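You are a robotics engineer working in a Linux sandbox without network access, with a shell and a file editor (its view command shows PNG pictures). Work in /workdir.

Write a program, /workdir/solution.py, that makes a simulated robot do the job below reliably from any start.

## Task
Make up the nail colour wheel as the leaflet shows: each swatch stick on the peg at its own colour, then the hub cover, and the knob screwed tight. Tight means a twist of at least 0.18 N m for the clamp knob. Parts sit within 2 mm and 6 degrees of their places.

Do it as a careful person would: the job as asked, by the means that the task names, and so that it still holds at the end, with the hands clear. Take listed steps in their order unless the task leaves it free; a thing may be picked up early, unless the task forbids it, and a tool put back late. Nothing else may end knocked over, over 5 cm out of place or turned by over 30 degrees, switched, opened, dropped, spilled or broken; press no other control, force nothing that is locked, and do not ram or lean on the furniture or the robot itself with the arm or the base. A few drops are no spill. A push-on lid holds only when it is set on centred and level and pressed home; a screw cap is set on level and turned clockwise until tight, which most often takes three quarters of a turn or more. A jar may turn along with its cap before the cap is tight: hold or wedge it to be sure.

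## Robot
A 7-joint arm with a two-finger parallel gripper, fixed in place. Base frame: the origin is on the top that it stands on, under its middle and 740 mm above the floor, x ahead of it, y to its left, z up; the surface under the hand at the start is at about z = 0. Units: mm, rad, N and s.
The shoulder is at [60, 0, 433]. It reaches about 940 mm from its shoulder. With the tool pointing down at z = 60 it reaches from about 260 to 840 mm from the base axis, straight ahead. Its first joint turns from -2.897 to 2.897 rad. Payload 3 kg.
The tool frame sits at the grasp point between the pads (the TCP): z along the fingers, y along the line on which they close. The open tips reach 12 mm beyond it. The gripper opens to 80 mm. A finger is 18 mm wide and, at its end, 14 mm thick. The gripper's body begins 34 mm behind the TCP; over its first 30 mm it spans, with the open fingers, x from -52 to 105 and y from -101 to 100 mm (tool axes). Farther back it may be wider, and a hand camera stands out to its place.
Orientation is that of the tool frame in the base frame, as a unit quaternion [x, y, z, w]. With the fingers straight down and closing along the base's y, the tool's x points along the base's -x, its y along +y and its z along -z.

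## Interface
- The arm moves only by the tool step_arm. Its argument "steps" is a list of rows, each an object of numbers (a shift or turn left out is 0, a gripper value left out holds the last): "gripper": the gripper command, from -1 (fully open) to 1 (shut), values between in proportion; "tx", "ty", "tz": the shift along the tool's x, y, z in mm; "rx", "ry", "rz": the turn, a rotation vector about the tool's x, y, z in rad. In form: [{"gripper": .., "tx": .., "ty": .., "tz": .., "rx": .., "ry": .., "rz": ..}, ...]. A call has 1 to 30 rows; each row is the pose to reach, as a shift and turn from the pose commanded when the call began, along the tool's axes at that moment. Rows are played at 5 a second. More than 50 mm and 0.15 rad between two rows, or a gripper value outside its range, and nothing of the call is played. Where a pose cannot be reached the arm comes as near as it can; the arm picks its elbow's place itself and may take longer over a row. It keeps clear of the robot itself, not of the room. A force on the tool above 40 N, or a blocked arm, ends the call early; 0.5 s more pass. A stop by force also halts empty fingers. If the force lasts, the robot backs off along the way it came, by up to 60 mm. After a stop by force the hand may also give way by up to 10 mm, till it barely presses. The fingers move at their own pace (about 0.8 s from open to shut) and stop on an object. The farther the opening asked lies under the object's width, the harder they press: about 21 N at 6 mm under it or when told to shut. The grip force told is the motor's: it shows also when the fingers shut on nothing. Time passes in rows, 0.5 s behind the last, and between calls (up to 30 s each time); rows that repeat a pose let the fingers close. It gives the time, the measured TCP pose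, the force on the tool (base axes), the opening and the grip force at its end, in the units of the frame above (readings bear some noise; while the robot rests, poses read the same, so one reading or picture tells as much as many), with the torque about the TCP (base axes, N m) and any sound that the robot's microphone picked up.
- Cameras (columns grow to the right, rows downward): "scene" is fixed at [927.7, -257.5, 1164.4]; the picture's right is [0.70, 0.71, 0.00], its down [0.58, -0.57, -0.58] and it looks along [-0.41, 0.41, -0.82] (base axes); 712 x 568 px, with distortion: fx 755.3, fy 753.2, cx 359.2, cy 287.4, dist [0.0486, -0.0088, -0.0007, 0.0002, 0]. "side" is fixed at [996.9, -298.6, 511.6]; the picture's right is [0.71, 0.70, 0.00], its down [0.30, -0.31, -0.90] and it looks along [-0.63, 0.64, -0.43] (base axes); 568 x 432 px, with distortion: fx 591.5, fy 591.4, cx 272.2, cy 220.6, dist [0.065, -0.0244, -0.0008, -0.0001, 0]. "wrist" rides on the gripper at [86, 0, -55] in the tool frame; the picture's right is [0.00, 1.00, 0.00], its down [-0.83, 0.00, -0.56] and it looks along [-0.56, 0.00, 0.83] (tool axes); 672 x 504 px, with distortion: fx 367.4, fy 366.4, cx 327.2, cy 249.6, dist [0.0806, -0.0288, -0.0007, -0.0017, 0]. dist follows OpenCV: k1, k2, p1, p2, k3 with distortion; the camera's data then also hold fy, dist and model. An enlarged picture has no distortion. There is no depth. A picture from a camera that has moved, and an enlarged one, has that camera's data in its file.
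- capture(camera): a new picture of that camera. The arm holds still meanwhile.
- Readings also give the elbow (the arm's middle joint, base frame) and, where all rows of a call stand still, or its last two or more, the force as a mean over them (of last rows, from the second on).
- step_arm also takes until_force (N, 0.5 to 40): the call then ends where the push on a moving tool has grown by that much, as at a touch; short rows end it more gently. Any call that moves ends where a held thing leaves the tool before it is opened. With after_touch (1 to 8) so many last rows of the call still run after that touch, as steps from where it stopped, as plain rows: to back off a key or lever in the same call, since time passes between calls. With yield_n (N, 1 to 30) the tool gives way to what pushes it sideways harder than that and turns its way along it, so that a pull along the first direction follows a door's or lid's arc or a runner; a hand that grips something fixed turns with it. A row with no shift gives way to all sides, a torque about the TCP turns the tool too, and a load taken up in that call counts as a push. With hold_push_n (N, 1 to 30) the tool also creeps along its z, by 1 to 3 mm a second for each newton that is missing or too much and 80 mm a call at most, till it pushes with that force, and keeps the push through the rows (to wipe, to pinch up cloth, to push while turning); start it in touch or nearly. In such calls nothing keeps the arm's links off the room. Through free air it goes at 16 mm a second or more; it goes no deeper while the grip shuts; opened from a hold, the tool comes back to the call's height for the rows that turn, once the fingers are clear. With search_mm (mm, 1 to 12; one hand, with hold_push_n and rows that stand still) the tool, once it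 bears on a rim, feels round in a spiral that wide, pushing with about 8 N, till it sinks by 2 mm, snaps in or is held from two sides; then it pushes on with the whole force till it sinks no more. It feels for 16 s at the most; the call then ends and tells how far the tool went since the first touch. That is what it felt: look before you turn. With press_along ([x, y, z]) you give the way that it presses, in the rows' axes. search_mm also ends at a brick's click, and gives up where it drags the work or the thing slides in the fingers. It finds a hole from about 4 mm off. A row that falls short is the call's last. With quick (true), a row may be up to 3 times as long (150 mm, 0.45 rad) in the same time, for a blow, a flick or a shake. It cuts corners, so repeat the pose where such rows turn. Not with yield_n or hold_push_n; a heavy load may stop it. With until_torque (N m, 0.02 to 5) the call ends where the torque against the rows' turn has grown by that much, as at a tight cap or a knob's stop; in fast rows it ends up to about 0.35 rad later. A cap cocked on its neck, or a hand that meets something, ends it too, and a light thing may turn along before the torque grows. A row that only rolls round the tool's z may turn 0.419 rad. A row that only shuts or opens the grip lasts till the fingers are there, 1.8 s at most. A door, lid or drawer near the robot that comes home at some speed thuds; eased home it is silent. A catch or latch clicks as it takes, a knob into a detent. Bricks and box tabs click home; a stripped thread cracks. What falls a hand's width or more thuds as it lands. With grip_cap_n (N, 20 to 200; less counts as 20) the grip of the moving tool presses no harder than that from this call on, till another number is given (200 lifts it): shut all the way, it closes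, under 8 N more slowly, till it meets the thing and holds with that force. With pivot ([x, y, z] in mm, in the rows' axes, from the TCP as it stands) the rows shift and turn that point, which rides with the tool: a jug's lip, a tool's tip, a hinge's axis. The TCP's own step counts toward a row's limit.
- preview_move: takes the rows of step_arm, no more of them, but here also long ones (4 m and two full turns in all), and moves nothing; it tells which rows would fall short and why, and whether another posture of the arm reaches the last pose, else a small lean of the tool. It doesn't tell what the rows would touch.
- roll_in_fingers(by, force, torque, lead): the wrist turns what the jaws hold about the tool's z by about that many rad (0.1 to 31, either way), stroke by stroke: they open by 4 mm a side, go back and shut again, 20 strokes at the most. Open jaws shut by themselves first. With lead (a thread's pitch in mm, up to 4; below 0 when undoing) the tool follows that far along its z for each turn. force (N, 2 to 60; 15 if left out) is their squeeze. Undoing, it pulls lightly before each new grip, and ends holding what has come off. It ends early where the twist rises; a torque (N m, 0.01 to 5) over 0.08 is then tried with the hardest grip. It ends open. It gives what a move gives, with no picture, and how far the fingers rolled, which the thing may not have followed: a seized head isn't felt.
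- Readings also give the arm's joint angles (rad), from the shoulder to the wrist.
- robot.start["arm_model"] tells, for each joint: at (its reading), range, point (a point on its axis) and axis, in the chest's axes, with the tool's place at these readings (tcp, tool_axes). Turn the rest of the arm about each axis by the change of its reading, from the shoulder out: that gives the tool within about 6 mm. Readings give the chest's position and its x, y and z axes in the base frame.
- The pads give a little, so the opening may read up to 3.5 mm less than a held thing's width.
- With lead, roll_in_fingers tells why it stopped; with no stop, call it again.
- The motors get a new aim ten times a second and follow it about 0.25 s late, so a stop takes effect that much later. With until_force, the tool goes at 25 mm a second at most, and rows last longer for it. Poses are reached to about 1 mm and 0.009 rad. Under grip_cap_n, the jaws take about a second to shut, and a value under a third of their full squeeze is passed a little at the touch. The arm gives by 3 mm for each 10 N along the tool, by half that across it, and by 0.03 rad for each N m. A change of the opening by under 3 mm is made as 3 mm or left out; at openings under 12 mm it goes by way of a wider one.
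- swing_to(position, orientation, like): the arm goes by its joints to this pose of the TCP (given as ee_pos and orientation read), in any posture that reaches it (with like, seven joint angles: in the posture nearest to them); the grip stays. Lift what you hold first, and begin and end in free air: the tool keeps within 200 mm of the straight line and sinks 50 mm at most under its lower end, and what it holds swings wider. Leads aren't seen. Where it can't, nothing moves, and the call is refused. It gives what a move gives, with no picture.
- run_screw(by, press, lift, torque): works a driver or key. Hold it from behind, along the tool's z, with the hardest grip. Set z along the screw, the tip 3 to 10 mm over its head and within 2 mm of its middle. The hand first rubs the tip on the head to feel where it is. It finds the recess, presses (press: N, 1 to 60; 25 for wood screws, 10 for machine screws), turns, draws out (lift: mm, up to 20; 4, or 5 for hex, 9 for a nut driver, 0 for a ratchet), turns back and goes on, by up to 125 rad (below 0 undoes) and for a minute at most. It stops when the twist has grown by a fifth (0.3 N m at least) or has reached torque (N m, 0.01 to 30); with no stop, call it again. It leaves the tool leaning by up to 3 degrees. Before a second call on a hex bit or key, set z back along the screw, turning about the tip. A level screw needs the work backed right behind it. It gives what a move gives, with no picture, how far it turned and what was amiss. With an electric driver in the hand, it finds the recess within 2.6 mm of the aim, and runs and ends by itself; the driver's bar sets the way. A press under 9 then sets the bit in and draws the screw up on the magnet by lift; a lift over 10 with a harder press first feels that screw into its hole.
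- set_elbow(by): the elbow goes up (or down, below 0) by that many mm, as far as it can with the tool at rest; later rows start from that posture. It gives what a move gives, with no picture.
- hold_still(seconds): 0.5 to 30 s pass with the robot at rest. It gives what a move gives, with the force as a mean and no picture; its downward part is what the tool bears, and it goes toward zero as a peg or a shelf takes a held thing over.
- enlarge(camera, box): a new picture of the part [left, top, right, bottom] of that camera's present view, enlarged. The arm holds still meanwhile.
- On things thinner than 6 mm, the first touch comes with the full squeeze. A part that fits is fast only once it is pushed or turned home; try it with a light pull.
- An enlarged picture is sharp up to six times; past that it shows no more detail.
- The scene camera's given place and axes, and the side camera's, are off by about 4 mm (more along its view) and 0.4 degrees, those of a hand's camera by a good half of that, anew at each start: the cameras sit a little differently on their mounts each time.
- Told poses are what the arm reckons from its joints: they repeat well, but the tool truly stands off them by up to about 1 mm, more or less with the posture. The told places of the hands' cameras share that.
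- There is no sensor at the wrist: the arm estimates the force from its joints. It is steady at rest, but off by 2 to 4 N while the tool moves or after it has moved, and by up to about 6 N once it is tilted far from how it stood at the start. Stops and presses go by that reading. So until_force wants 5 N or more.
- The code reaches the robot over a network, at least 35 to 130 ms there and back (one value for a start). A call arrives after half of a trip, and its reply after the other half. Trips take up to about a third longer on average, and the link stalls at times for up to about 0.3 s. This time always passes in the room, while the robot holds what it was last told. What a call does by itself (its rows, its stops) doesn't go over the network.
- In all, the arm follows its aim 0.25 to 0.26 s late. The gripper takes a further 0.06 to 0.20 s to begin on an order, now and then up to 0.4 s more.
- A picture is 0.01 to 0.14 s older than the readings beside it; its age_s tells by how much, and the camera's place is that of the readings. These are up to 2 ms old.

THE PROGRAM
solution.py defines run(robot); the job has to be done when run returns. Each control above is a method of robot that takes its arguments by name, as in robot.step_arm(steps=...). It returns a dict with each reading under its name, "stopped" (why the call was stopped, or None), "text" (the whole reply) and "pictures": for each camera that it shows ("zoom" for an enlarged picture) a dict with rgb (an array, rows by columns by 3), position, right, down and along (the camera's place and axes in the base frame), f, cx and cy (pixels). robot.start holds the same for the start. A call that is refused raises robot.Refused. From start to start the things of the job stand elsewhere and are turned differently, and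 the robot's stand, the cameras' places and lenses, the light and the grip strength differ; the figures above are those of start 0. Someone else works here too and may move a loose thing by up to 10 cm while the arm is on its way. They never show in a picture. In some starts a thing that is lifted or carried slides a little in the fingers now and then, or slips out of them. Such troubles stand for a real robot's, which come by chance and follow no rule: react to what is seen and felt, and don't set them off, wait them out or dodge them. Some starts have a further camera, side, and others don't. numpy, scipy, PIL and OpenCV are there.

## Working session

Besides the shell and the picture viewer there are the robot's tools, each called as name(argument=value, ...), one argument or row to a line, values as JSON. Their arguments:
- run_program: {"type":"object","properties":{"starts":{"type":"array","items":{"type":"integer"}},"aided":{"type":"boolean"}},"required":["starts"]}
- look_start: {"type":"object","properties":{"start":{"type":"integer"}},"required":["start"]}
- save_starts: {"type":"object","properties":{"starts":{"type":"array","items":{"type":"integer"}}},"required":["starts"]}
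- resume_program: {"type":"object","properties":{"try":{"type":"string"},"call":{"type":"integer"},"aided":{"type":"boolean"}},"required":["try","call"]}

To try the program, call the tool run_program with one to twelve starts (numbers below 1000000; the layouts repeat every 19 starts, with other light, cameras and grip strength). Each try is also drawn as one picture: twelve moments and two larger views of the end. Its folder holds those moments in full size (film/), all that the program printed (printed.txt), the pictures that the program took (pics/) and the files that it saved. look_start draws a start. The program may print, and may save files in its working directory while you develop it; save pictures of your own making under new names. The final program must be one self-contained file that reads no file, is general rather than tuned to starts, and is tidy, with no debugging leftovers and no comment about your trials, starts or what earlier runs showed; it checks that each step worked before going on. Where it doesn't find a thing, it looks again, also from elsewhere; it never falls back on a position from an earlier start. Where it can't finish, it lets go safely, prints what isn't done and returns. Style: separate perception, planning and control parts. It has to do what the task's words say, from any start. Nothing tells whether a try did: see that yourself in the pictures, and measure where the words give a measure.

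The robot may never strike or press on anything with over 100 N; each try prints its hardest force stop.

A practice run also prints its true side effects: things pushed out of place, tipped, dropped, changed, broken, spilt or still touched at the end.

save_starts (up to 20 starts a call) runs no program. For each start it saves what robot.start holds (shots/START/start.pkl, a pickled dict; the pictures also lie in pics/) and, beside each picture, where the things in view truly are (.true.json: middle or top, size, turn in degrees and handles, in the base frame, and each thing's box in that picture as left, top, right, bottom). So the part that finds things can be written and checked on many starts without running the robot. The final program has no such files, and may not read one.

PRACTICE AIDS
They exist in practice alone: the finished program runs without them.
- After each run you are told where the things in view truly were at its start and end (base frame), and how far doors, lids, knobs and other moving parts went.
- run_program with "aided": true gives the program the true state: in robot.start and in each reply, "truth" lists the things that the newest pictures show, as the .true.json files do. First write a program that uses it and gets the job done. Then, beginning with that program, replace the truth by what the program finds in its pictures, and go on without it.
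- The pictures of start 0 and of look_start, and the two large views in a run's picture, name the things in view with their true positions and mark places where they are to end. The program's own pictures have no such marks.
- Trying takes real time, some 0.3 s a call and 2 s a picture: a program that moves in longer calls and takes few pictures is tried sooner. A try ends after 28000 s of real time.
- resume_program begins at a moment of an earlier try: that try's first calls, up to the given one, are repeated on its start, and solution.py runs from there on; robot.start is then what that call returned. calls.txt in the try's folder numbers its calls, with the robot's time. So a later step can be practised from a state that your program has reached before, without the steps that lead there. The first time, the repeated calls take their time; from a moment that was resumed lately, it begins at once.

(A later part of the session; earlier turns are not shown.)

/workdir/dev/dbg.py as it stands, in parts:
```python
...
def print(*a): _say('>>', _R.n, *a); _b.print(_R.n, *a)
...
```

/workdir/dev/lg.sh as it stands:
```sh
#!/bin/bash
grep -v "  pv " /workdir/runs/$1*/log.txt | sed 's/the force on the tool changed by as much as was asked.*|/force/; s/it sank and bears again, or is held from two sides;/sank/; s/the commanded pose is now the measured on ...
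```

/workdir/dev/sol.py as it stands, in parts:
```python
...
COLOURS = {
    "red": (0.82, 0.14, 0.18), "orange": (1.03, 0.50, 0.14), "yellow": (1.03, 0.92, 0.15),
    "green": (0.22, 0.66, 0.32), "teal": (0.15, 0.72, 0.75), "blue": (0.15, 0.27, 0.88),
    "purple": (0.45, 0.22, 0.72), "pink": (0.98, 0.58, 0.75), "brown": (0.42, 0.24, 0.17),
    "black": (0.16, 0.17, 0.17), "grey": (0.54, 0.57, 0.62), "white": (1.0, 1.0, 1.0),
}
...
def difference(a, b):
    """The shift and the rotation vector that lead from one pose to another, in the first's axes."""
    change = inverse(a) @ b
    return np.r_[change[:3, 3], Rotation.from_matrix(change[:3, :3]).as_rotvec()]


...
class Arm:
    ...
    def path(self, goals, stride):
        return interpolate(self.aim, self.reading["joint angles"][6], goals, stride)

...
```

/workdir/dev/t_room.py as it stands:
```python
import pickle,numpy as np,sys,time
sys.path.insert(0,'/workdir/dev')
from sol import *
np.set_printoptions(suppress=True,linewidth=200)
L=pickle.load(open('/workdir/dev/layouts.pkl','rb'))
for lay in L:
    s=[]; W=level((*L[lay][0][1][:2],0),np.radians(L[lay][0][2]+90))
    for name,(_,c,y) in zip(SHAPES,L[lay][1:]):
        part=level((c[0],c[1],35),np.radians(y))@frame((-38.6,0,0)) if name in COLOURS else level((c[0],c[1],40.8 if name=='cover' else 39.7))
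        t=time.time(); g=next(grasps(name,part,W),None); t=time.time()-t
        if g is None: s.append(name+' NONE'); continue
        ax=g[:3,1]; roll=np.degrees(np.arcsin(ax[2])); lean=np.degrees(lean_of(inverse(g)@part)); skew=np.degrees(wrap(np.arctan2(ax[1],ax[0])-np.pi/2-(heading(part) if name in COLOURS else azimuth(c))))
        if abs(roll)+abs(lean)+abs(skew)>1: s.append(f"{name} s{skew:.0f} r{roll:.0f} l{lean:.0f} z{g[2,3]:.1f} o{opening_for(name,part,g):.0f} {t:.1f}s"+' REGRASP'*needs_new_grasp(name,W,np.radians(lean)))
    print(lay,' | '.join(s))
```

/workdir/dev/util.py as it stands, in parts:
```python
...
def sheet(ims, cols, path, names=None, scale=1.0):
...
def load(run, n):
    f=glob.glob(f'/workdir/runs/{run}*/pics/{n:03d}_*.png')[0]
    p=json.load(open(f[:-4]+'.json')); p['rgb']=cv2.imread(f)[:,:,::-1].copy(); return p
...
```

```bash
cd /workdir && cat runs/035_start58/calls.txt | sed -n 1,12p | cut -c1-250; python3 - <<'E'
import pickle,numpy as np
np.set_printoptions(suppress=True,linewidth=200)
o=pickle.load(open('runs/035_start58/out.pkl','rb'))
for l in o['log']:
    r=l['reading']
    print(l['n'], r['ee_pos'], r['joint angles'], len(l['seated']))
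E
```

```text
1 1.0 s step_arm
2 9.1 s step_arm
3 9.1 s capture
4 10.9 s step_arm
5 12.0 s set_elbow
6 16.4 s step_arm
7 16.5 s capture
8 18.1 s step_arm
9 19.0 s set_elbow
10 22.8 s step_arm
11 22.8 s capture
12 24.6 s step_arm
3 [264.7, -109.5, 353.1] [-0.136, -0.803, -0.279, 2.92, -0.295, 1.312, -0.187] 0
7 [328.9, -92.7, 118.1] [-0.361, 0.267, 0.045, 3.002, 0.068, -0.131, 1.552] 0
11 [318.9, -99.5, 115.3] [-0.206, 0.305, -0.347, 2.965, -0.738, -0.152, 0.564] 0
15 [323.2, -110.9, 115.4] [-0.784, 0.323, 0.07, 2.82, -1.438, 0.023, -0.482] 0
19 [336.0, -104.2, 115.2] [-0.744, 0.328, 0.08, 2.808, -1.382, 0.026, -2.061] 0
23 [350.4, -120.9, 284.7] [-0.73, -0.45, 0.4, 2.913, 0.222, 0.738, -3.576] 0
25 [365.5, -94.1, 284.6] [-0.81, -0.473, 0.569, 2.901, 0.459, 0.756, -2.639] 0
27 [387.8, -95.2, 285.3] [-0.993, -0.492, 0.796, 2.871, 0.667, 0.717, -1.724] 0
29 [399.9, -122.2, 285.1] [-1.223, -0.531, 1.009, 2.833, 0.773, 0.681, -0.789] 0
31 [381.9, -146.1, 285.1] [-1.421, -0.719, 1.185, 2.827, 0.897, 0.794, 0.129] 0
33 [351.8, -143.7, 284.9] [-1.491, -0.956, 1.248, 2.845, 0.998, 1.037, 1.072] 0
41 [414.4, 97.6, 98.4] [0.119, 0.415, 0.021, 2.714, -0.562, 0.019, -0.473] 0
51 [381.5, -76.5, 99.2] [-0.253, 0.382, -0.077, 2.833, -0.389, -0.073, -0.339] 0
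53 [380.1, -77.4, 51.2] [-0.176, 0.59, -0.136, 2.758, -0.365, -0.211, -0.335] 0
59 [381.3, -77.3, 100.0] [-0.243, 0.38, -0.089, 2.836, -0.393, -0.086, -0.335] 0
67 [186.7, -247.3, 99.0] [-1.271, 0.386, 0.307, 2.957, 0.557, -0.213, 0.922] 1
77 [386.3, -107.2, 99.8] [-0.346, 0.387, -0.019, 2.812, -0.183, -0.058, -0.052] 1
79 [386.4, -107.9, 51.1] [-0.295, 0.586, -0.058, 2.731, -0.169, -0.173, -0.049] 1
85 [387.2, -108.0, 100.0] [-0.347, 0.386, -0.019, 2.808, -0.185, -0.054, -0.051] 1
92 [519.3, 54.3, 98.3] [-0.215, 0.532, 0.234, 2.428, -0.548, 0.229, -0.651] 2
102 [373.7, -136.4, 99.5] [-0.412, 0.386, 0.007, 2.819, 0.026, -0.066, 0.215] 2
104 [373.0, -135.9, 52.2] [-0.436, 0.579, 0.024, 2.74, 0.021, -0.169, 0.208] 2
110 [373.6, -136.0, 100.0] [-0.421, 0.382, 0.016, 2.817, 0.031, -0.056, 0.209] 2
117 [379.8, 113.2, 98.8] [0.304, 0.394, -0.087, 2.8, -0.524, -0.063, -0.428] 3
127 [349.2, -155.7, 99.9] [-0.489, 0.377, 0.054, 2.85, 0.237, -0.089, 0.494] 3
129 [349.2, -155.3, 51.8] [-0.55, 0.586, 0.098, 2.773, 0.218, -0.223, 0.487] 3
135 [349.2, -155.5, 100.3] [-0.501, 0.377, 0.068, 2.854, 0.244, -0.098, 0.485] 3
142 [234.8, -306.8, 98.5] [-0.937, 0.407, 0.024, 2.751, 0.599, -0.017, 0.935] 4
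152 [318.6, -160.1, 99.2] [-0.611, 0.377, 0.171, 2.901, 0.457, -0.147, 0.794] 4
154 [318.7, -159.8, 51.5] [-0.712, 0.609, 0.225, 2.824, 0.394, -0.318, 0.787] 4
160 [319.4, -159.6, 99.9] [-0.607, 0.372, 0.168, 2.897, 0.463, -0.131, 0.784] 4
165 [149.8, -198.8, 98.3] [-0.49, 0.347, -0.326, 3.025, 0.485, 0.035, 0.721] 5
173 [286.9, -151.8, 101.2] [-1.056, 0.44, 0.588, 2.73, 1.819, -0.068, -0.115] 5
175 [287.3, -153.4, 52.8] [-1.318, 0.885, 0.724, 2.41, 2.096, -0.44, -0.604] 5
182 [288.7, -155.5, 99.8] [-1.45, 0.827, 0.855, 2.417, 2.26, -0.548, -0.744] 5
190 [485.4, 68.1, 98.5] [-0.272, 0.817, 0.604, 2.032, 2.267, -0.572, -3.356] 6
201 [294.7, -136.7, 100.0] [-0.539, 0.473, 0.168, 2.555, 2.574, -0.141, -0.202] 6
203 [271.4, -122.0, 53.1] [-0.199, 0.602, -0.087, 2.594, 2.536, 0.065, -0.042] 6
209 [292.7, -134.3, 99.8] [-0.459, 0.457, 0.154, 2.604, 2.389, -0.117, 0.049] 6
304 [547.2, 36.8, 97.9] [-0.428, 0.899, 0.695, 1.92, 2.129, -0.571, -3.4] 7
388 [210.4, -277.6, 98.1] [-1.253, 0.545, 0.356, 2.454, 2.318, -0.253, -0.822] 7
402 [324.5, -48.8, 100.3] [-0.785, 0.574, 0.805, 2.84, 1.29, -0.421, -3.283] 7
404 [304.3, -45.2, 52.0] [-0.686, 0.761, 0.583, 2.89, 0.784, -0.571, -2.896] 7
410 [323.7, -47.7, 100.5] [-0.469, 0.405, 0.45, 2.967, 0.716, -0.258, -2.705] 7
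417 [449.1, 82.8, 98.5] [0.611, 0.469, -0.227, 2.592, 0.843, 0.138, -1.606] 8
425 [334.3, -41.2, 99.7] [-0.44, 0.426, 0.496, 2.906, 0.946, -0.248, -2.335] 8
427 [334.8, -41.5, 52.2] [-0.567, 0.703, 0.527, 2.826, 0.812, -0.461, -2.339] 8
433 [334.9, -41.3, 100.0] [-0.386, 0.408, 0.445, 2.901, 0.953, -0.209, -2.34] 8
441 [159.5, -220.5, 99.4] [-0.197, 0.45, -0.52, 2.829, 1.95, 0.23, -0.267] 9
452 [365.4, -50.3, 100.2] [-0.126, 0.377, -0.173, 2.882, -0.538, -0.134, -0.654] 9
454 [365.1, -50.6, 52.5] [-0.073, 0.593, -0.202, 2.796, -0.504, -0.258, -0.654] 9
461 [365.5, -50.0, 100.3] [-0.106, 0.382, -0.211, 2.868, -0.654, -0.131, -0.56] 9
465 [334.7, -82.1, 131.9] [-0.318, 0.195, 0.101, 3.007, 0.269, -0.063, 0.654] 10
470 [336.6, -122.8, 130.9] [-0.838, 0.246, 0.162, 2.875, -1.038, 0.051, -1.644] 10
474 [339.1, -140.6, 285.0] [-0.641, -0.44, 0.213, 2.923, 0.103, 0.73, -3.461] 10
476 [387.8, 11.4, 284.6] [-0.546, -0.482, 0.649, 2.899, 0.56, 0.726, -2.072] 10
478 [489.1, -66.2, 285.4] [-1.04, -0.171, 0.911, 2.641, 0.34, 0.564, -0.834] 10
480 [456.2, -215.8, 284.7] [-1.496, -0.124, 1.026, 2.604, 0.152, 0.529, 0.241] 10
482 [304.4, -231.5, 285.5] [-1.522, -0.574, 0.935, 2.885, 0.602, 0.707, 0.948] 10
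493 [113.4, -190.8, 96.2] [-2.053, 0.368, 0.489, 2.932, -0.524, 0.401, 0.866] 10
514 [515.6, 48.1, 105.3] [-0.262, 0.511, 0.255, 2.491, -0.41, 0.122, -0.726] 10
517 [474.2, 67.6, 124.7] [-0.236, 0.4, 0.274, 2.632, -0.401, 0.086, -0.675] 10
526 [521.8, 55.6, 100.3] [-0.279, 0.541, 0.278, 2.45, -0.478, 0.154, -0.81] 10
529 [478.4, 68.0, 119.7] [-0.267, 0.426, 0.293, 2.601, -0.478, 0.108, -0.768] 10
538 [516.7, 53.3, 99.0] [-0.162, 0.529, 0.161, 2.492, -0.48, 0.045, -0.709] 10
541 [473.6, 70.1, 116.3] [-0.091, 0.422, 0.129, 2.635, -0.487, -0.005, -0.649] 10
550 [514.4, 50.9, 99.9] [-0.127, 0.52, 0.127, 2.508, -0.466, 0.023, -0.546] 10
553 [474.5, 73.5, 117.2] [-0.037, 0.419, 0.093, 2.639, -0.464, -0.017, -0.478] 10
562 [517.4, 58.1, 98.7] [-0.155, 0.534, 0.145, 2.478, -0.635, 0.038, -0.744] 10
565 [471.8, 67.5, 115.1] [-0.073, 0.429, 0.08, 2.628, -0.663, -0.023, -0.681] 10
574 [526.7, 49.0, 98.8] [-0.45, 0.586, 0.426, 2.398, -0.403, 0.279, -0.759] 10
577 [487.4, 68.0, 123.3] [-0.476, 0.464, 0.494, 2.545, -0.368, 0.248, -0.731] 10
586 [528.5, 14.3, 88.5] [-0.387, 0.59, 0.286, 2.417, -0.525, 0.154, -0.794] 10
589 [486.7, 30.3, 107.8] [-0.372, 0.476, 0.293, 2.569, -0.531, 0.103, -0.749] 10
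598 [525.0, 5.7, 98.5] [-0.415, 0.555, 0.295, 2.45, -0.506, 0.138, -0.759] 10
601 [483.8, 24.6, 118.1] [-0.4, 0.44, 0.309, 2.601, -0.504, 0.091, -0.714] 10
610 [526.8, 13.0, 99.2] [-0.391, 0.555, 0.279, 2.445, -0.588, 0.126, -0.843] 10
613 [482.3, 25.2, 116.9] [-0.372, 0.442, 0.271, 2.601, -0.604, 0.07, -0.798] 10
622 [520.5, 11.5, 98.2] [-0.171, 0.536, 0.063, 2.498, -0.616, -0.037, -0.688] 10
625 [476.1, 27.6, 113.2] [-0.044, 0.438, -0.037, 2.646, -0.625, -0.105, -0.632] 10
634 [522.6, 6.1, 97.5] [-0.344, 0.545, 0.227, 2.47, -0.522, 0.08, -0.644] 10
637 [483.2, 28.5, 116.0] [-0.291, 0.436, 0.215, 2.611, -0.525, 0.033, -0.583] 10
646 [525.1, 13.7, 97.8] [-0.372, 0.559, 0.246, 2.452, -0.67, 0.08, -0.864] 10
649 [479.3, 21.6, 113.8] [-0.328, 0.449, 0.201, 2.608, -0.702, 0.014, -0.813] 10
658 [534.1, 5.3, 99.7] [-0.567, 0.602, 0.457, 2.361, -0.429, 0.344, -0.85] 10
661 [495.5, 22.4, 124.3] [-0.611, 0.476, 0.525, 2.515, -0.393, 0.309, -0.838] 10
669 [334.5, -81.6, 130.9] [-0.304, 0.201, 0.106, 3.004, 0.318, -0.065, 0.628] 10
674 [336.7, -123.3, 131.1] [-0.836, 0.243, 0.161, 2.882, -0.998, 0.044, -1.676] 10
681 [520.2, 52.8, 97.5] [0.03, 0.517, 0.108, 2.48, 0.323, 0.082, -1.363] 10
684 [477.0, 67.8, 116.1] [0.035, 0.412, 0.157, 2.627, 0.349, 0.035, -1.335] 10
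693 [514.5, 50.1, 99.5] [0.077, 0.504, 0.07, 2.506, 0.325, 0.056, -1.265] 10
696 [473.2, 69.6, 118.2] [0.11, 0.4, 0.103, 2.644, 0.347, 0.017, -1.222] 10
705 [517.4, 56.9, 97.9] [0.03, 0.515, 0.106, 2.501, 0.227, 0.045, -1.356] 10
708 [473.1, 69.2, 115.9] [0.037, 0.41, 0.148, 2.649, 0.244, -0.002, -1.326] 10
717 [512.9, 54.9, 98.4] [0.07, 0.511, 0.082, 2.527, 0.262, -0.009, -1.29] 10
720 [469.7, 70.9, 114.4] [0.094, 0.415, 0.117, 2.669, 0.281, -0.059, -1.25] 10
729 [515.6, 49.3, 99.1] [0.028, 0.506, 0.096, 2.496, 0.262, 0.086, -1.133] 10
732 [477.1, 72.2, 118.9] [0.07, 0.4, 0.126, 2.627, 0.283, 0.054, -1.084] 10
741 [517.5, 57.5, 98.9] [0.021, 0.513, 0.098, 2.508, 0.091, 0.037, -1.325] 10
744 [472.0, 66.4, 115.8] [0.03, 0.408, 0.124, 2.662, 0.099, -0.014, -1.297] 10
753 [525.3, 48.6, 98.8] [-0.094, 0.524, 0.169, 2.398, 0.175, 0.295, -1.178] 10
756 [487.4, 67.3, 124.7] [-0.087, 0.396, 0.215, 2.539, 0.206, 0.274, -1.152] 10
765 [528.1, 8.8, 98.4] [-0.14, 0.522, 0.14, 2.454, 0.105, 0.143, -1.302] 10
768 [485.1, 23.6, 118.5] [-0.143, 0.405, 0.18, 2.609, 0.122, 0.101, -1.279] 10
777 [523.4, 5.0, 99.8] [-0.131, 0.511, 0.129, 2.485, 0.108, 0.093, -1.25] 10
780 [480.8, 23.0, 117.8] [-0.12, 0.403, 0.164, 2.635, 0.124, 0.047, -1.22] 10
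789 [525.8, 13.0, 98.9] [-0.138, 0.518, 0.133, 2.478, -0.019, 0.091, -1.306] 10
792 [480.4, 23.5, 117.4] [-0.141, 0.405, 0.161, 2.639, -0.012, 0.042, -1.285] 10
801 [519.5, 11.3, 99.5] [-0.101, 0.517, 0.094, 2.532, -0.045, -0.033, -1.189] 10
804 [474.7, 26.2, 113.8] [-0.065, 0.422, 0.096, 2.683, -0.037, -0.093, -1.155] 10
813 [523.7, 5.8, 98.5] [-0.197, 0.52, 0.164, 2.485, -0.058, 0.089, -1.038] 10
816 [483.4, 26.7, 117.6] [-0.176, 0.412, 0.19, 2.632, -0.045, 0.044, -1.0] 10
825 [524.1, 14.2, 99.8] [-0.201, 0.522, 0.154, 2.489, -0.276, 0.063, -1.185] 10
828 [477.6, 20.6, 116.6] [-0.192, 0.414, 0.15, 2.648, -0.284, 0.009, -1.161] 10
837 [532.1, 6.0, 99.8] [-0.349, 0.546, 0.291, 2.382, -0.117, 0.312, -1.096] 10
840 [493.1, 23.0, 124.3] [-0.372, 0.421, 0.347, 2.536, -0.082, 0.279, -1.084] 10
848 [334.9, -82.6, 131.3] [-0.215, 0.213, 0.133, 2.96, 0.777, -0.04, 0.283] 10
853 [337.2, -123.9, 130.8] [-0.574, 0.225, -0.031, 2.922, -0.705, -0.007, -1.897] 10
```

```bash
cd /workdir && python3 - <<'E'
import pickle,numpy as np,glob,sys
sys.path.insert(0,'dev')
from sol import *
np.set_printoptions(suppress=True,linewidth=200,precision=1)
D=[];bad=[]
for f in sorted(glob.glob('runs/03[35]*/out.pkl')):
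    o=pickle.load(open(f,'rb'))
    first=[l for l in o['log'] if l['parts']][0]['parts']
    for n,h in o['homes'].items():
        if n not in first: bad.append((f[5:16],n,'missing')); continue
        d=difference(h,first[n]); d[5]=np.degrees(d[5]) if n in COLOURS else 0
        D.append(np.abs(d[[0,1,2,5]]))
        if np.abs(d[:3]).max()>3: bad.append((f[5:16],n,d[[0,1,2,5]]))
D=np.array(D); print(len(D),np.percentile(D,[50,90,99],axis=0))
for b in bad: print(b)
E
grep -l "slip\|left the tool\|leaves" runs/*/log.txt | head; grep -h -i "left the\|no longer" runs/*/log.txt | cut -c1-260 | head
```

```text
330 [[ 0.7  0.5  0.8  0.1]
 [ 1.9  1.4  1.5  0.3]
 [11.1  6.7 11.3  0.5]]
('033_start23', 'green', array([ 10.6,   3.9, -11.2,   0.3]))
('033_start26', 'grey', array([  6.8,   1. , -10.4,  -0. ]))
('033_start27', 'red', array([  9.4,   4.9, -11.2,   0.2]))
('033_start27', 'yellow', array([  9.7,   0. , -11.2,   0.2]))
('033_start27', 'cover', array([-3.7, -0.6, -2.2,  0. ]))
('033_start32', 'pink', array([  8.1,  -6.6, -11.7,  -0.2]))
('033_start32', 'brown', array([ 10.7,  -1.7, -10.7,   0.5]))
('033_start34', 'yellow', array([  8.7,  -3.7, -11.2,   0.5]))
('033_start34', 'purple', array([  8.5,  -1.9, -10.8,   0.3]))
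('033_start34', 'cover', array([-20.6, -58.7,  -0.5,   0. ]))
('033_start36', 'pink', array([  8.2, -10.6, -11.6,   1.4]))
('033_start36', 'grey', array([ 12.2,   4.5, -11.5,  -0.1]))
('035_start27', 'red', array([  8.4,   6.7, -11.1,   0.3]))
('035_start27', 'yellow', array([  9.5,   0.6, -10.9,   0.1]))
('035_start27', 'cover', array([-3.4,  1.4, -0.8,  0. ]))
('035_start38', 'cover', array([-3.9, -0.2,  0.4,  0. ]))
('035_start40', 'red', array([ 11.3,   1.2, -11.1,  -0.2]))
('035_start46', 'yellow', array([  9.9,  -0.6, -11. ,   0.1]))
('035_start46', 'cover', array([-3.3,  2. , -0.5,  0. ]))
('035_start49', 'brown', array([ 11.3,  -6. , -11.2,   0.5]))
('035_start50', 'yellow', array([  7.7,  -5.2, -10.8,   0.5]))
('035_start50', 'brown', array([  8. ,  -6.8, -11.3,   0.8]))
runs/033_start26/log.txt
runs/035_start48/log.txt
   [149 267s step_arm] [563.3, 379.2, 60.3] F=[-0.6, -0.3, -1.6] T=[0.07, -0.16, 0.01] w=0.0 row 4: the held thing left the tool; the commanded pose is now the measured one  | 
>> 149 teal: the arm did not get there: stopped in row 4: the held thing left the tool; the commanded pose is now the measured one
   [50 112s step_arm] [484.5, 267.5, 100.6] F=[-1.6, -0.3, 2.0] T=[-0.07, -0.21, 0.15] w=0.0 row 10: the held thing left the tool; the commanded pose is now the measured one  | 
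>> 50 red: the arm did not get there: stopped in row 10: the held thing left the tool; the commanded pose is now the measured one
```

```bash
cd /workdir && dev/lg.sh 035_start48 170 | grep -v "track_wheel \[" | sed -n 8,40p; python3 - <<'E'
import pickle,sys
sys.path.insert(0,'/workdir/dev')
from util import *
o=pickle.load(open('/workdir/runs/035_start48/out.pkl','rb'))
ls=[l for l in o['log'] if l['n']>50][:2]
sheet([l['pic']['rgb'] for l in ls],2,'/workdir/dev/a.png',[l['n'] for l in ls])
print(ls[0]['truth'][:3])
E
```

```text
  11 fit_empty_wheel [483.8 265.6   1.6] [ 0.3 -0.2 17.2] q=0.92 div:0.94 hub:0.97 rim:0.84
  15 spot_wheel [0.86]
  15 fit_empty_wheel [486.8 267.2   1.3] [ 0.3  0.1 17.2] q=0.92 div:0.92 hub:1.00 rim:0.86
  19 spot_wheel [0.83]
  19 fit_empty_wheel [485.4 270.8   1.4] [ 0.1  0.1 17.2] q=0.92 div:0.90 hub:1.00 rim:0.88
  41 identify red [307.6 197.3  35.3] [-0.5  0.8  0.7] [ 0.   0.  -0.1]
  pickcol red 0.03 orange +0.17
   [50 112s step_arm] [484.5, 267.5, 100.6] F=[-1.6, -0.3, 2.0] T=[-0.07, -0.21, 0.15] w=0.0 row 10: the held thing left the tool;   | 
>> 50 red: the arm did not get there: stopped in row 10: the held thing left the tool; 
  grasp red [-0. -0.  5.] 1.24
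  58 identify_askew red [506.3 259.1  28.7] [ -5.7 -23.  135. ] q=0.80 end:0.90 hol:0.79 nai:1.00 roo:0.30 sid:0.83
  grasp red [-0. -0.  5.] 1.73
   [63 127s step_arm] [485.1, 272.0, 57.0] F=[0.1, -3.7, 2.1] T=[0.31, 0.07, -0.01] w=21.4 row 4: the force on the tool passed its limit at 40 N (the readings are from af
>> 63 red: the arm did not get there: stopped in row 4: the force on the tool passed its limit at 40 N (the readings are from after the stop); 
  grasp red [-0. -0. -5.] 1.89
  71 identify_askew red [506.6 258.6  29.1] [ -1.7 -13.2 135.2] q=0.77 end:0.60 hol:0.57 nai:0.93 roo:0.40 sid:0.96
  grasp red [-0. -0. -5.] 1.87
   [74 139s step_arm] [481.8, 282.7, 50.4] F=[-3.1, 2.0, 2.4] T=[0.02, -0.04, 0.02] w=20.7 row 3: force 
>> 75 red: the fingers met something beside it
  grasp red [ 5. -0. -0.] 1.79
  83 identify_askew red [508.3 257.1  28.4] [ -1.6 -14.6 134.9] q=0.74 end:0.60 hol:0.50 nai:0.87 roo:0.40 sid:0.96
  grasp red [ 5. -0. -0.] 1.8
   [85 152s step_arm] [485.5, 272.2, 60.3] F=[-0.9, -3.7, -0.5] T=[0.22, 0.02, -0.02] w=20.2 row 5: the force on the tool passed its limit at 40 N (the readings are from 
>> 85 red: the arm did not get there: stopped in row 5: the force on the tool passed its limit at 40 N (the readings are from after the stop); 
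  grasp red [ 0. -0. 10.] 1.63
  93 identify_askew red [508.6 257.8  27.8] [ -3.1 -19.3 134.6] q=0.81 end:0.70 hol:0.68 nai:1.00 roo:0.40 sid:0.90
  grasp red [ -0.   0. -10.] 1.98
   [96 165s step_arm] [489.4, 272.7, 47.5] F=[-3.5, -4.1, 1.7] T=[0.12, 0.05, -0.11] w=24.6 row 3: force 
>> 97 red: the fingers met something beside it
  grasp red [0. 5. 0.] 1.77
  105 identify_askew red [510.  259.2  28.6] [ -1.9 -15.2 134.9] q=0.79 end:0.90 hol:0.61 nai:0.89 roo:0.50 sid:0.86
  grasp red [ -0.  -0. -10.] 1.96
   [108 178s step_arm] [485.0, 281.6, 44.6] F=[-2.9, 0.0, -1.7] T=[0.24, 0.05, -0.03] w=24.2 row 4: force 
[{'name': 'colour wheel base', 'centre': [485.0, 268.0, 30.0], 'size': [166.0, 166.0, 60.0], 'yaw': -73.0, 'tilt': 0, 'foot_top_z': [0.0, 60.0]}, {'name': 'swatch stick', 'centre': [479.0, 287.0, 26.0], 'size': [89.0, 18.0, 7.0], 'yaw': 136.0, 'tilt': 144, 'foot_top_z': [18.0, 35.0]}, {'name': 'swatch stick', 'centre': [694.0, 212.0, 34.0], 'size': [89.0, 18.0, 7.0], 'yaw': 16.0, 'tilt': 0, 'foot_top_z': [31.0, 38.0]}]
```

View /workdir/dev/a.png

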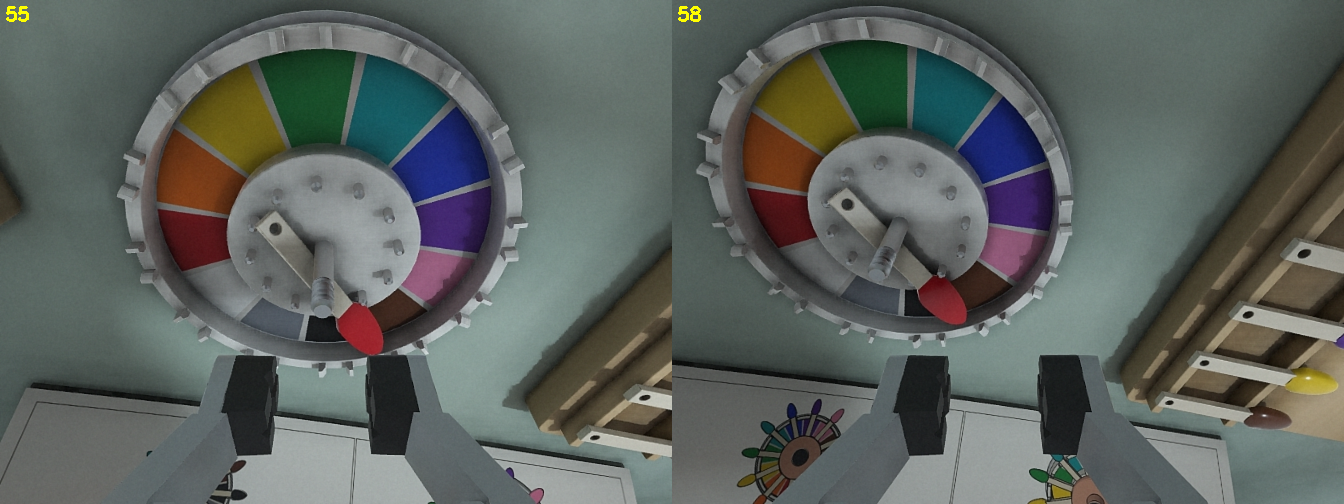

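```bash
cd /workdir && python3 - <<'E'
import pickle,sys
for run,n0 in (('035_start48',50),('033_start26',149)):
    o=pickle.load(open(f'/workdir/runs/{run}/out.pkl','rb'))
    prev=None
    for l in o['log']:
        if l['n']>n0 and l['truth']:
            t=[(x['centre'],x['yaw'],x['tilt'],x['foot_top_z']) for x in l['truth'] if x['tilt']>2]
            if t!=prev: print(run,l['n'],t)
            prev=t
E
sed -n 140,152p runs/033_start26/calls.txt;  sed -n 40,52p runs/035_start48/calls.txt; grep -n -B3 -A8 "held thing left" runs/033_start26/log.txt | cut -c1-170
```

```text
035_start48 55 [([479.0, 287.0, 26.0], 136.0, 144, [18.0, 35.0])]
035_start48 68 [([480.0, 287.0, 26.0], 136.0, 143, [17.0, 35.0])]
035_start48 80 [([481.0, 286.0, 26.0], 136.0, 142, [17.0, 35.0])]
035_start48 90 [([482.0, 286.0, 26.0], 136.0, 142, [17.0, 35.0])]
035_start48 102 [([483.0, 288.0, 26.0], 136.0, 142, [17.0, 35.0])]
035_start48 114 [([486.0, 289.0, 26.0], 136.0, 142, [17.0, 35.0])]
035_start48 128 [([488.0, 292.0, 26.0], 136.0, 142, [17.0, 35.0])]
035_start48 140 [([488.0, 292.0, 26.0], 136.0, 142, [17.0, 35.0]), ([561.0, 258.0, 44.0], -13.0, 3, [39.0, 49.0])]
035_start48 146 [([488.0, 297.0, 28.0], 125.0, 172, [18.0, 38.0]), ([561.0, 258.0, 92.0], -12.0, 3, [87.0, 98.0])]
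035_start48 148 [([488.0, 297.0, 28.0], 125.0, 172, [18.0, 38.0])]
035_start48 165 [([490.0, 309.0, 22.0], 117.0, 180, [18.0, 25.0])]
035_start48 186 [([492.0, 307.0, 22.0], 115.0, 180, [18.0, 25.0])]
035_start48 195 [([492.0, 307.0, 22.0], 116.0, 180, [18.0, 25.0])]
035_start48 223 [([492.0, 306.0, 22.0], 116.0, 180, [18.0, 25.0])]
035_start48 316 [([492.0, 306.0, 22.0], 116.0, 180, [18.0, 25.0]), ([427.0, 255.0, 92.0], -162.0, 4, [86.0, 98.0])]
035_start48 318 [([492.0, 306.0, 22.0], 116.0, 180, [18.0, 25.0])]
035_start48 400 [([488.0, 306.0, 25.0], 112.0, 158, [5.0, 45.0]), ([473.0, 344.0, 94.0], 108.0, 7, [85.0, 103.0])]
035_start48 402 [([488.0, 306.0, 25.0], 112.0, 158, [5.0, 45.0])]
035_start48 420 [([490.0, 307.0, 25.0], 114.0, 157, [4.0, 45.0])]
035_start48 442 [([492.0, 303.0, 24.0], 114.0, 162, [8.0, 41.0]), ([470.0, 341.0, 93.0], 109.0, 8, [83.0, 103.0])]
035_start48 444 [([492.0, 303.0, 24.0], 114.0, 162, [8.0, 41.0])]
035_start48 461 [([491.0, 305.0, 25.0], 115.0, 158, [5.0, 45.0])]
035_start48 483 [([489.0, 304.0, 25.0], 114.0, 156, [4.0, 46.0]), ([471.0, 339.0, 93.0], 109.0, 8, [83.0, 103.0])]
035_start48 485 [([489.0, 304.0, 25.0], 114.0, 156, [4.0, 46.0])]
035_start48 502 [([492.0, 305.0, 25.0], 111.0, 157, [4.0, 46.0])]
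035_start48 534 [([493.0, 301.0, 22.0], 113.0, 180, [18.0, 25.0])]
035_start48 552 [([492.0, 296.0, 22.0], 114.0, 180, [18.0, 25.0]), ([507.0, 340.0, 94.0], 80.0, 6, [86.0, 101.0])]
035_start48 554 [([492.0, 296.0, 22.0], 114.0, 180, [18.0, 25.0])]
035_start48 572 [([489.0, 297.0, 24.0], 117.0, 166, [9.0, 38.0])]
035_start48 595 [([489.0, 297.0, 24.0], 117.0, 166, [9.0, 38.0]), ([507.0, 333.0, 95.0], 80.0, 6, [90.0, 99.0])]
035_start48 597 [([489.0, 297.0, 24.0], 117.0, 166, [9.0, 38.0])]
035_start48 615 [([491.0, 300.0, 24.0], 120.0, 164, [8.0, 40.0])]
035_start48 727 [([491.0, 299.0, 24.0], 120.0, 164, [8.0, 39.0])]
035_start48 741 [([494.0, 300.0, 22.0], 120.0, 180, [18.0, 25.0])]
035_start48 800 [([495.0, 301.0, 24.0], 117.0, 164, [8.0, 40.0]), ([475.0, 336.0, 94.0], 108.0, 6, [85.0, 102.0])]
035_start48 802 [([495.0, 301.0, 24.0], 117.0, 164, [8.0, 40.0])]
035_start48 819 [([497.0, 301.0, 25.0], 114.0, 158, [5.0, 45.0])]
035_start48 840 [([496.0, 302.0, 25.0], 113.0, 156, [4.0, 46.0]), ([478.0, 335.0, 94.0], 107.0, 9, [84.0, 104.0])]
035_start48 842 [([496.0, 302.0, 25.0], 113.0, 156, [4.0, 46.0])]
035_start48 859 [([493.0, 300.0, 25.0], 115.0, 159, [6.0, 44.0])]
035_start48 880 [([492.0, 301.0, 25.0], 116.0, 157, [4.0, 46.0]), ([473.0, 335.0, 93.0], 108.0, 7, [85.0, 102.0])]
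035_start48 882 [([492.0, 301.0, 25.0], 116.0, 157, [4.0, 46.0])]
035_start48 899 [([492.0, 300.0, 24.0], 120.0, 162, [7.0, 41.0])]
035_start48 936 [([492.0, 300.0, 25.0], 120.0, 156, [3.0, 46.0])]
035_start48 969 [([492.0, 300.0, 25.0], 120.0, 156, [3.0, 46.0]), ([508.0, 335.0, 93.0], 79.0, 5, [89.0, 98.0])]
035_start48 971 [([492.0, 300.0, 25.0], 120.0, 156, [3.0, 46.0])]
035_start48 989 [([495.0, 298.0, 24.0], 119.0, 165, [9.0, 38.0])]
035_start48 1024 [([494.0, 301.0, 25.0], 113.0, 159, [6.0, 44.0]), ([431.0, 191.0, 17.0], -130.0, 19, [0.0, 35.0]), ([409.0, 307.0, 16.0], 157.0, 158, [-4.0, 36.0]), ([511.0, 365.0, 18.0], 87.0, 20, [0.0, 37.0]), ([557.0, 345.0, 15.0], 59.0, 159, [-4.0, 35.0])]
035_start48 1191 [([494.0, 301.0, 25.0], 113.0, 159, [6.0, 44.0]), ([409.0, 307.0, 16.0], 157.0, 158, [-4.0, 36.0]), ([511.0, 365.0, 18.0], 87.0, 20, [0.0, 37.0]), ([557.0, 345.0, 15.0], 59.0, 159, [-4.0, 35.0])]
033_start26 154 []
140 256.8 s step_arm
141 257.7 s set_elbow
142 257.8 s preview_move
143 260.2 s step_arm
144 260.3 s capture
145 261.0 s preview_move
146 262.4 s step_arm
147 264.2 s step_arm
148 265.6 s step_arm
149 267.0 s step_arm
150 269.2 s step_arm
151 270.1 s set_elbow
152 270.3 s preview_move
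40 98.7 s step_arm
41 98.8 s capture
42 99.7 s preview_move
43 101.1 s step_arm
44 102.8 s step_arm
45 104.0 s step_arm
46 105.2 s step_arm
47 106.2 s step_arm
48 108.4 s step_arm
49 109.5 s set_elbow
50 111.8 s step_arm
51 113.2 s step_arm
52 114.0 s set_elbow
49-  137 sits_right True green 0.04 teal +0.25
50-  144 identify teal [534.2 377.   36. ] [-1.6 -0.4  0.9] [0.  0.  0.1]
51-  pickcol teal 0.03 grey +0.31
52:   [149 267s step_arm] [563.3, 379.2, 60.3] F=[-0.6, -0.3, -1.6] T=[0.07, -0.16, 0.01] w=0.0 row 4: the held thing left the tool; the commanded pose is now the measure
53:>> 149 teal: the arm did not get there: stopped in row 4: the held thing left the tool; the commanded pose is now the measured one
54-  grasp teal [ 0. -0.  5.] -0.68
55-  157 identify_askew teal [529.7 376.1  35.9] [ 1.7 -0.1  2.8] q=0.98 end:1.00 hol:1.00 nai:1.00 roo:1.00 sid:0.93
56-  grasp teal [ 0. -0.  5.] -0.69
57-  168 fit_held [-1.1  0.9 -0.6] [ 0.7 -0.1 -0.1] q=0.80 end:0.40 hol:0.71 nai:1.00 roo:0.80 sid:1.00
58-  168 track_wheel [0.2 0.8 0.3] [ 0.  0. -0.]
59-  170 fit_held [-0.2  0.1  0. ] [-0.7 -0.2  0.1] q=1.00 end:1.00 hol:1.00 nai:1.00 roo:1.00 sid:1.00
60-  170 track_wheel [-0.1  0.1  0.1] [0. 0. 0.]
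61-  176 track_wheel [ 0.3 -0.3 -0. ] [ 0.  0. -0.]
```

```bash
cd /workdir && cp -r src src_035 && cat dev/ed.py && python3 dev/t_room.py > dev/room_before.txt; cat dev/room_before.txt
```

```text
class Ed:
    def __init__(s,p): s.p='/workdir/src/'+p; s.s=open(s.p).read()
    def __enter__(s): return s
    def __exit__(s,t,*a):
        if t is None: open(s.p,'w').write(s.s)
    def rep(s,a,b):
        assert a in s.s, a
        s.s=s.s.replace(a,b)
    def between(s,a,b,new):
        i=s.s.index(a); j=s.s.index(b,i+1) if b else len(s.s)
        s.s=s.s[:i]+new+s.s[j:]
    def add(s,t): s.s=s.s.rstrip()+'\n\n\n'+t.strip('\n')+'\n\n\n'
0 cover s-1 r-0 l-15 z42.3 o38 0.0s
1 blue s25 r-15 l0 z40.3 o31 0.1s | pink s25 r-15 l-25 z42.9 o31 0.5s REGRASP | brown s0 r0 l5 z39.0 o20 0.0s | white s5 r-0 l0 z39.0 o22 0.0s
2 red s5 r-0 l0 z39.0 o22 0.0s | cover s-1 r-0 l-15 z42.3 o38 0.0s
3 cover s44 r-0 l-0 z40.5 o38 0.0s
4 cover s150 r0 l-0 z40.5 o38 0.0s
5 cover s-1 r-0 l-15 z42.3 o38 0.0s | knob s59 r-15 l-0 z41.7 o42 0.0s
6 red s10 r-0 l5 z39.0 o23 0.0s | green s0 r0 l15 z38.8 o20 0.0s | cover s165 r0 l-0 z40.5 o38 0.0s
7 cover s165 r0 l-0 z40.5 o38 0.0s
8 cover s150 r0 l10 z41.8 o38 0.0s
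9 red s15 r-0 l0 z39.0 o25 0.0s | green s5 r-0 l15 z38.8 o22 0.1s | cover s-16 r-0 l-15 z42.3 o38 0.0s
10 cover s135 r0 l-0 z40.5 o38 0.0s | knob s44 r-5 l0 z37.2 o42 0.0s
11 cover s-1 r-0 l-20 z42.8 o38 0.0s
12 cover s150 r0 l5 z41.1 o38 0.0s
13 cover s150 r0 l-0 z40.5 o38 0.0s
14 cover s-1 r-0 l-20 z42.8 o38 0.0s
15 cover s-1 r-0 l-15 z42.3 o38 0.0s | knob s74 r-5 l-0 z37.2 o42 0.0s
16 cover s-1 r-0 l-15 z42.3 o38 0.0s | knob s29 r-5 l0 z37.2 o42 0.0s
17 cover s-1 r-0 l-15 z42.3 o38 0.0s
18 cover s29 r-0 l-0 z40.5 o38 0.0s | knob s-46 r5 l0 z37.2 o42 0.0s
```

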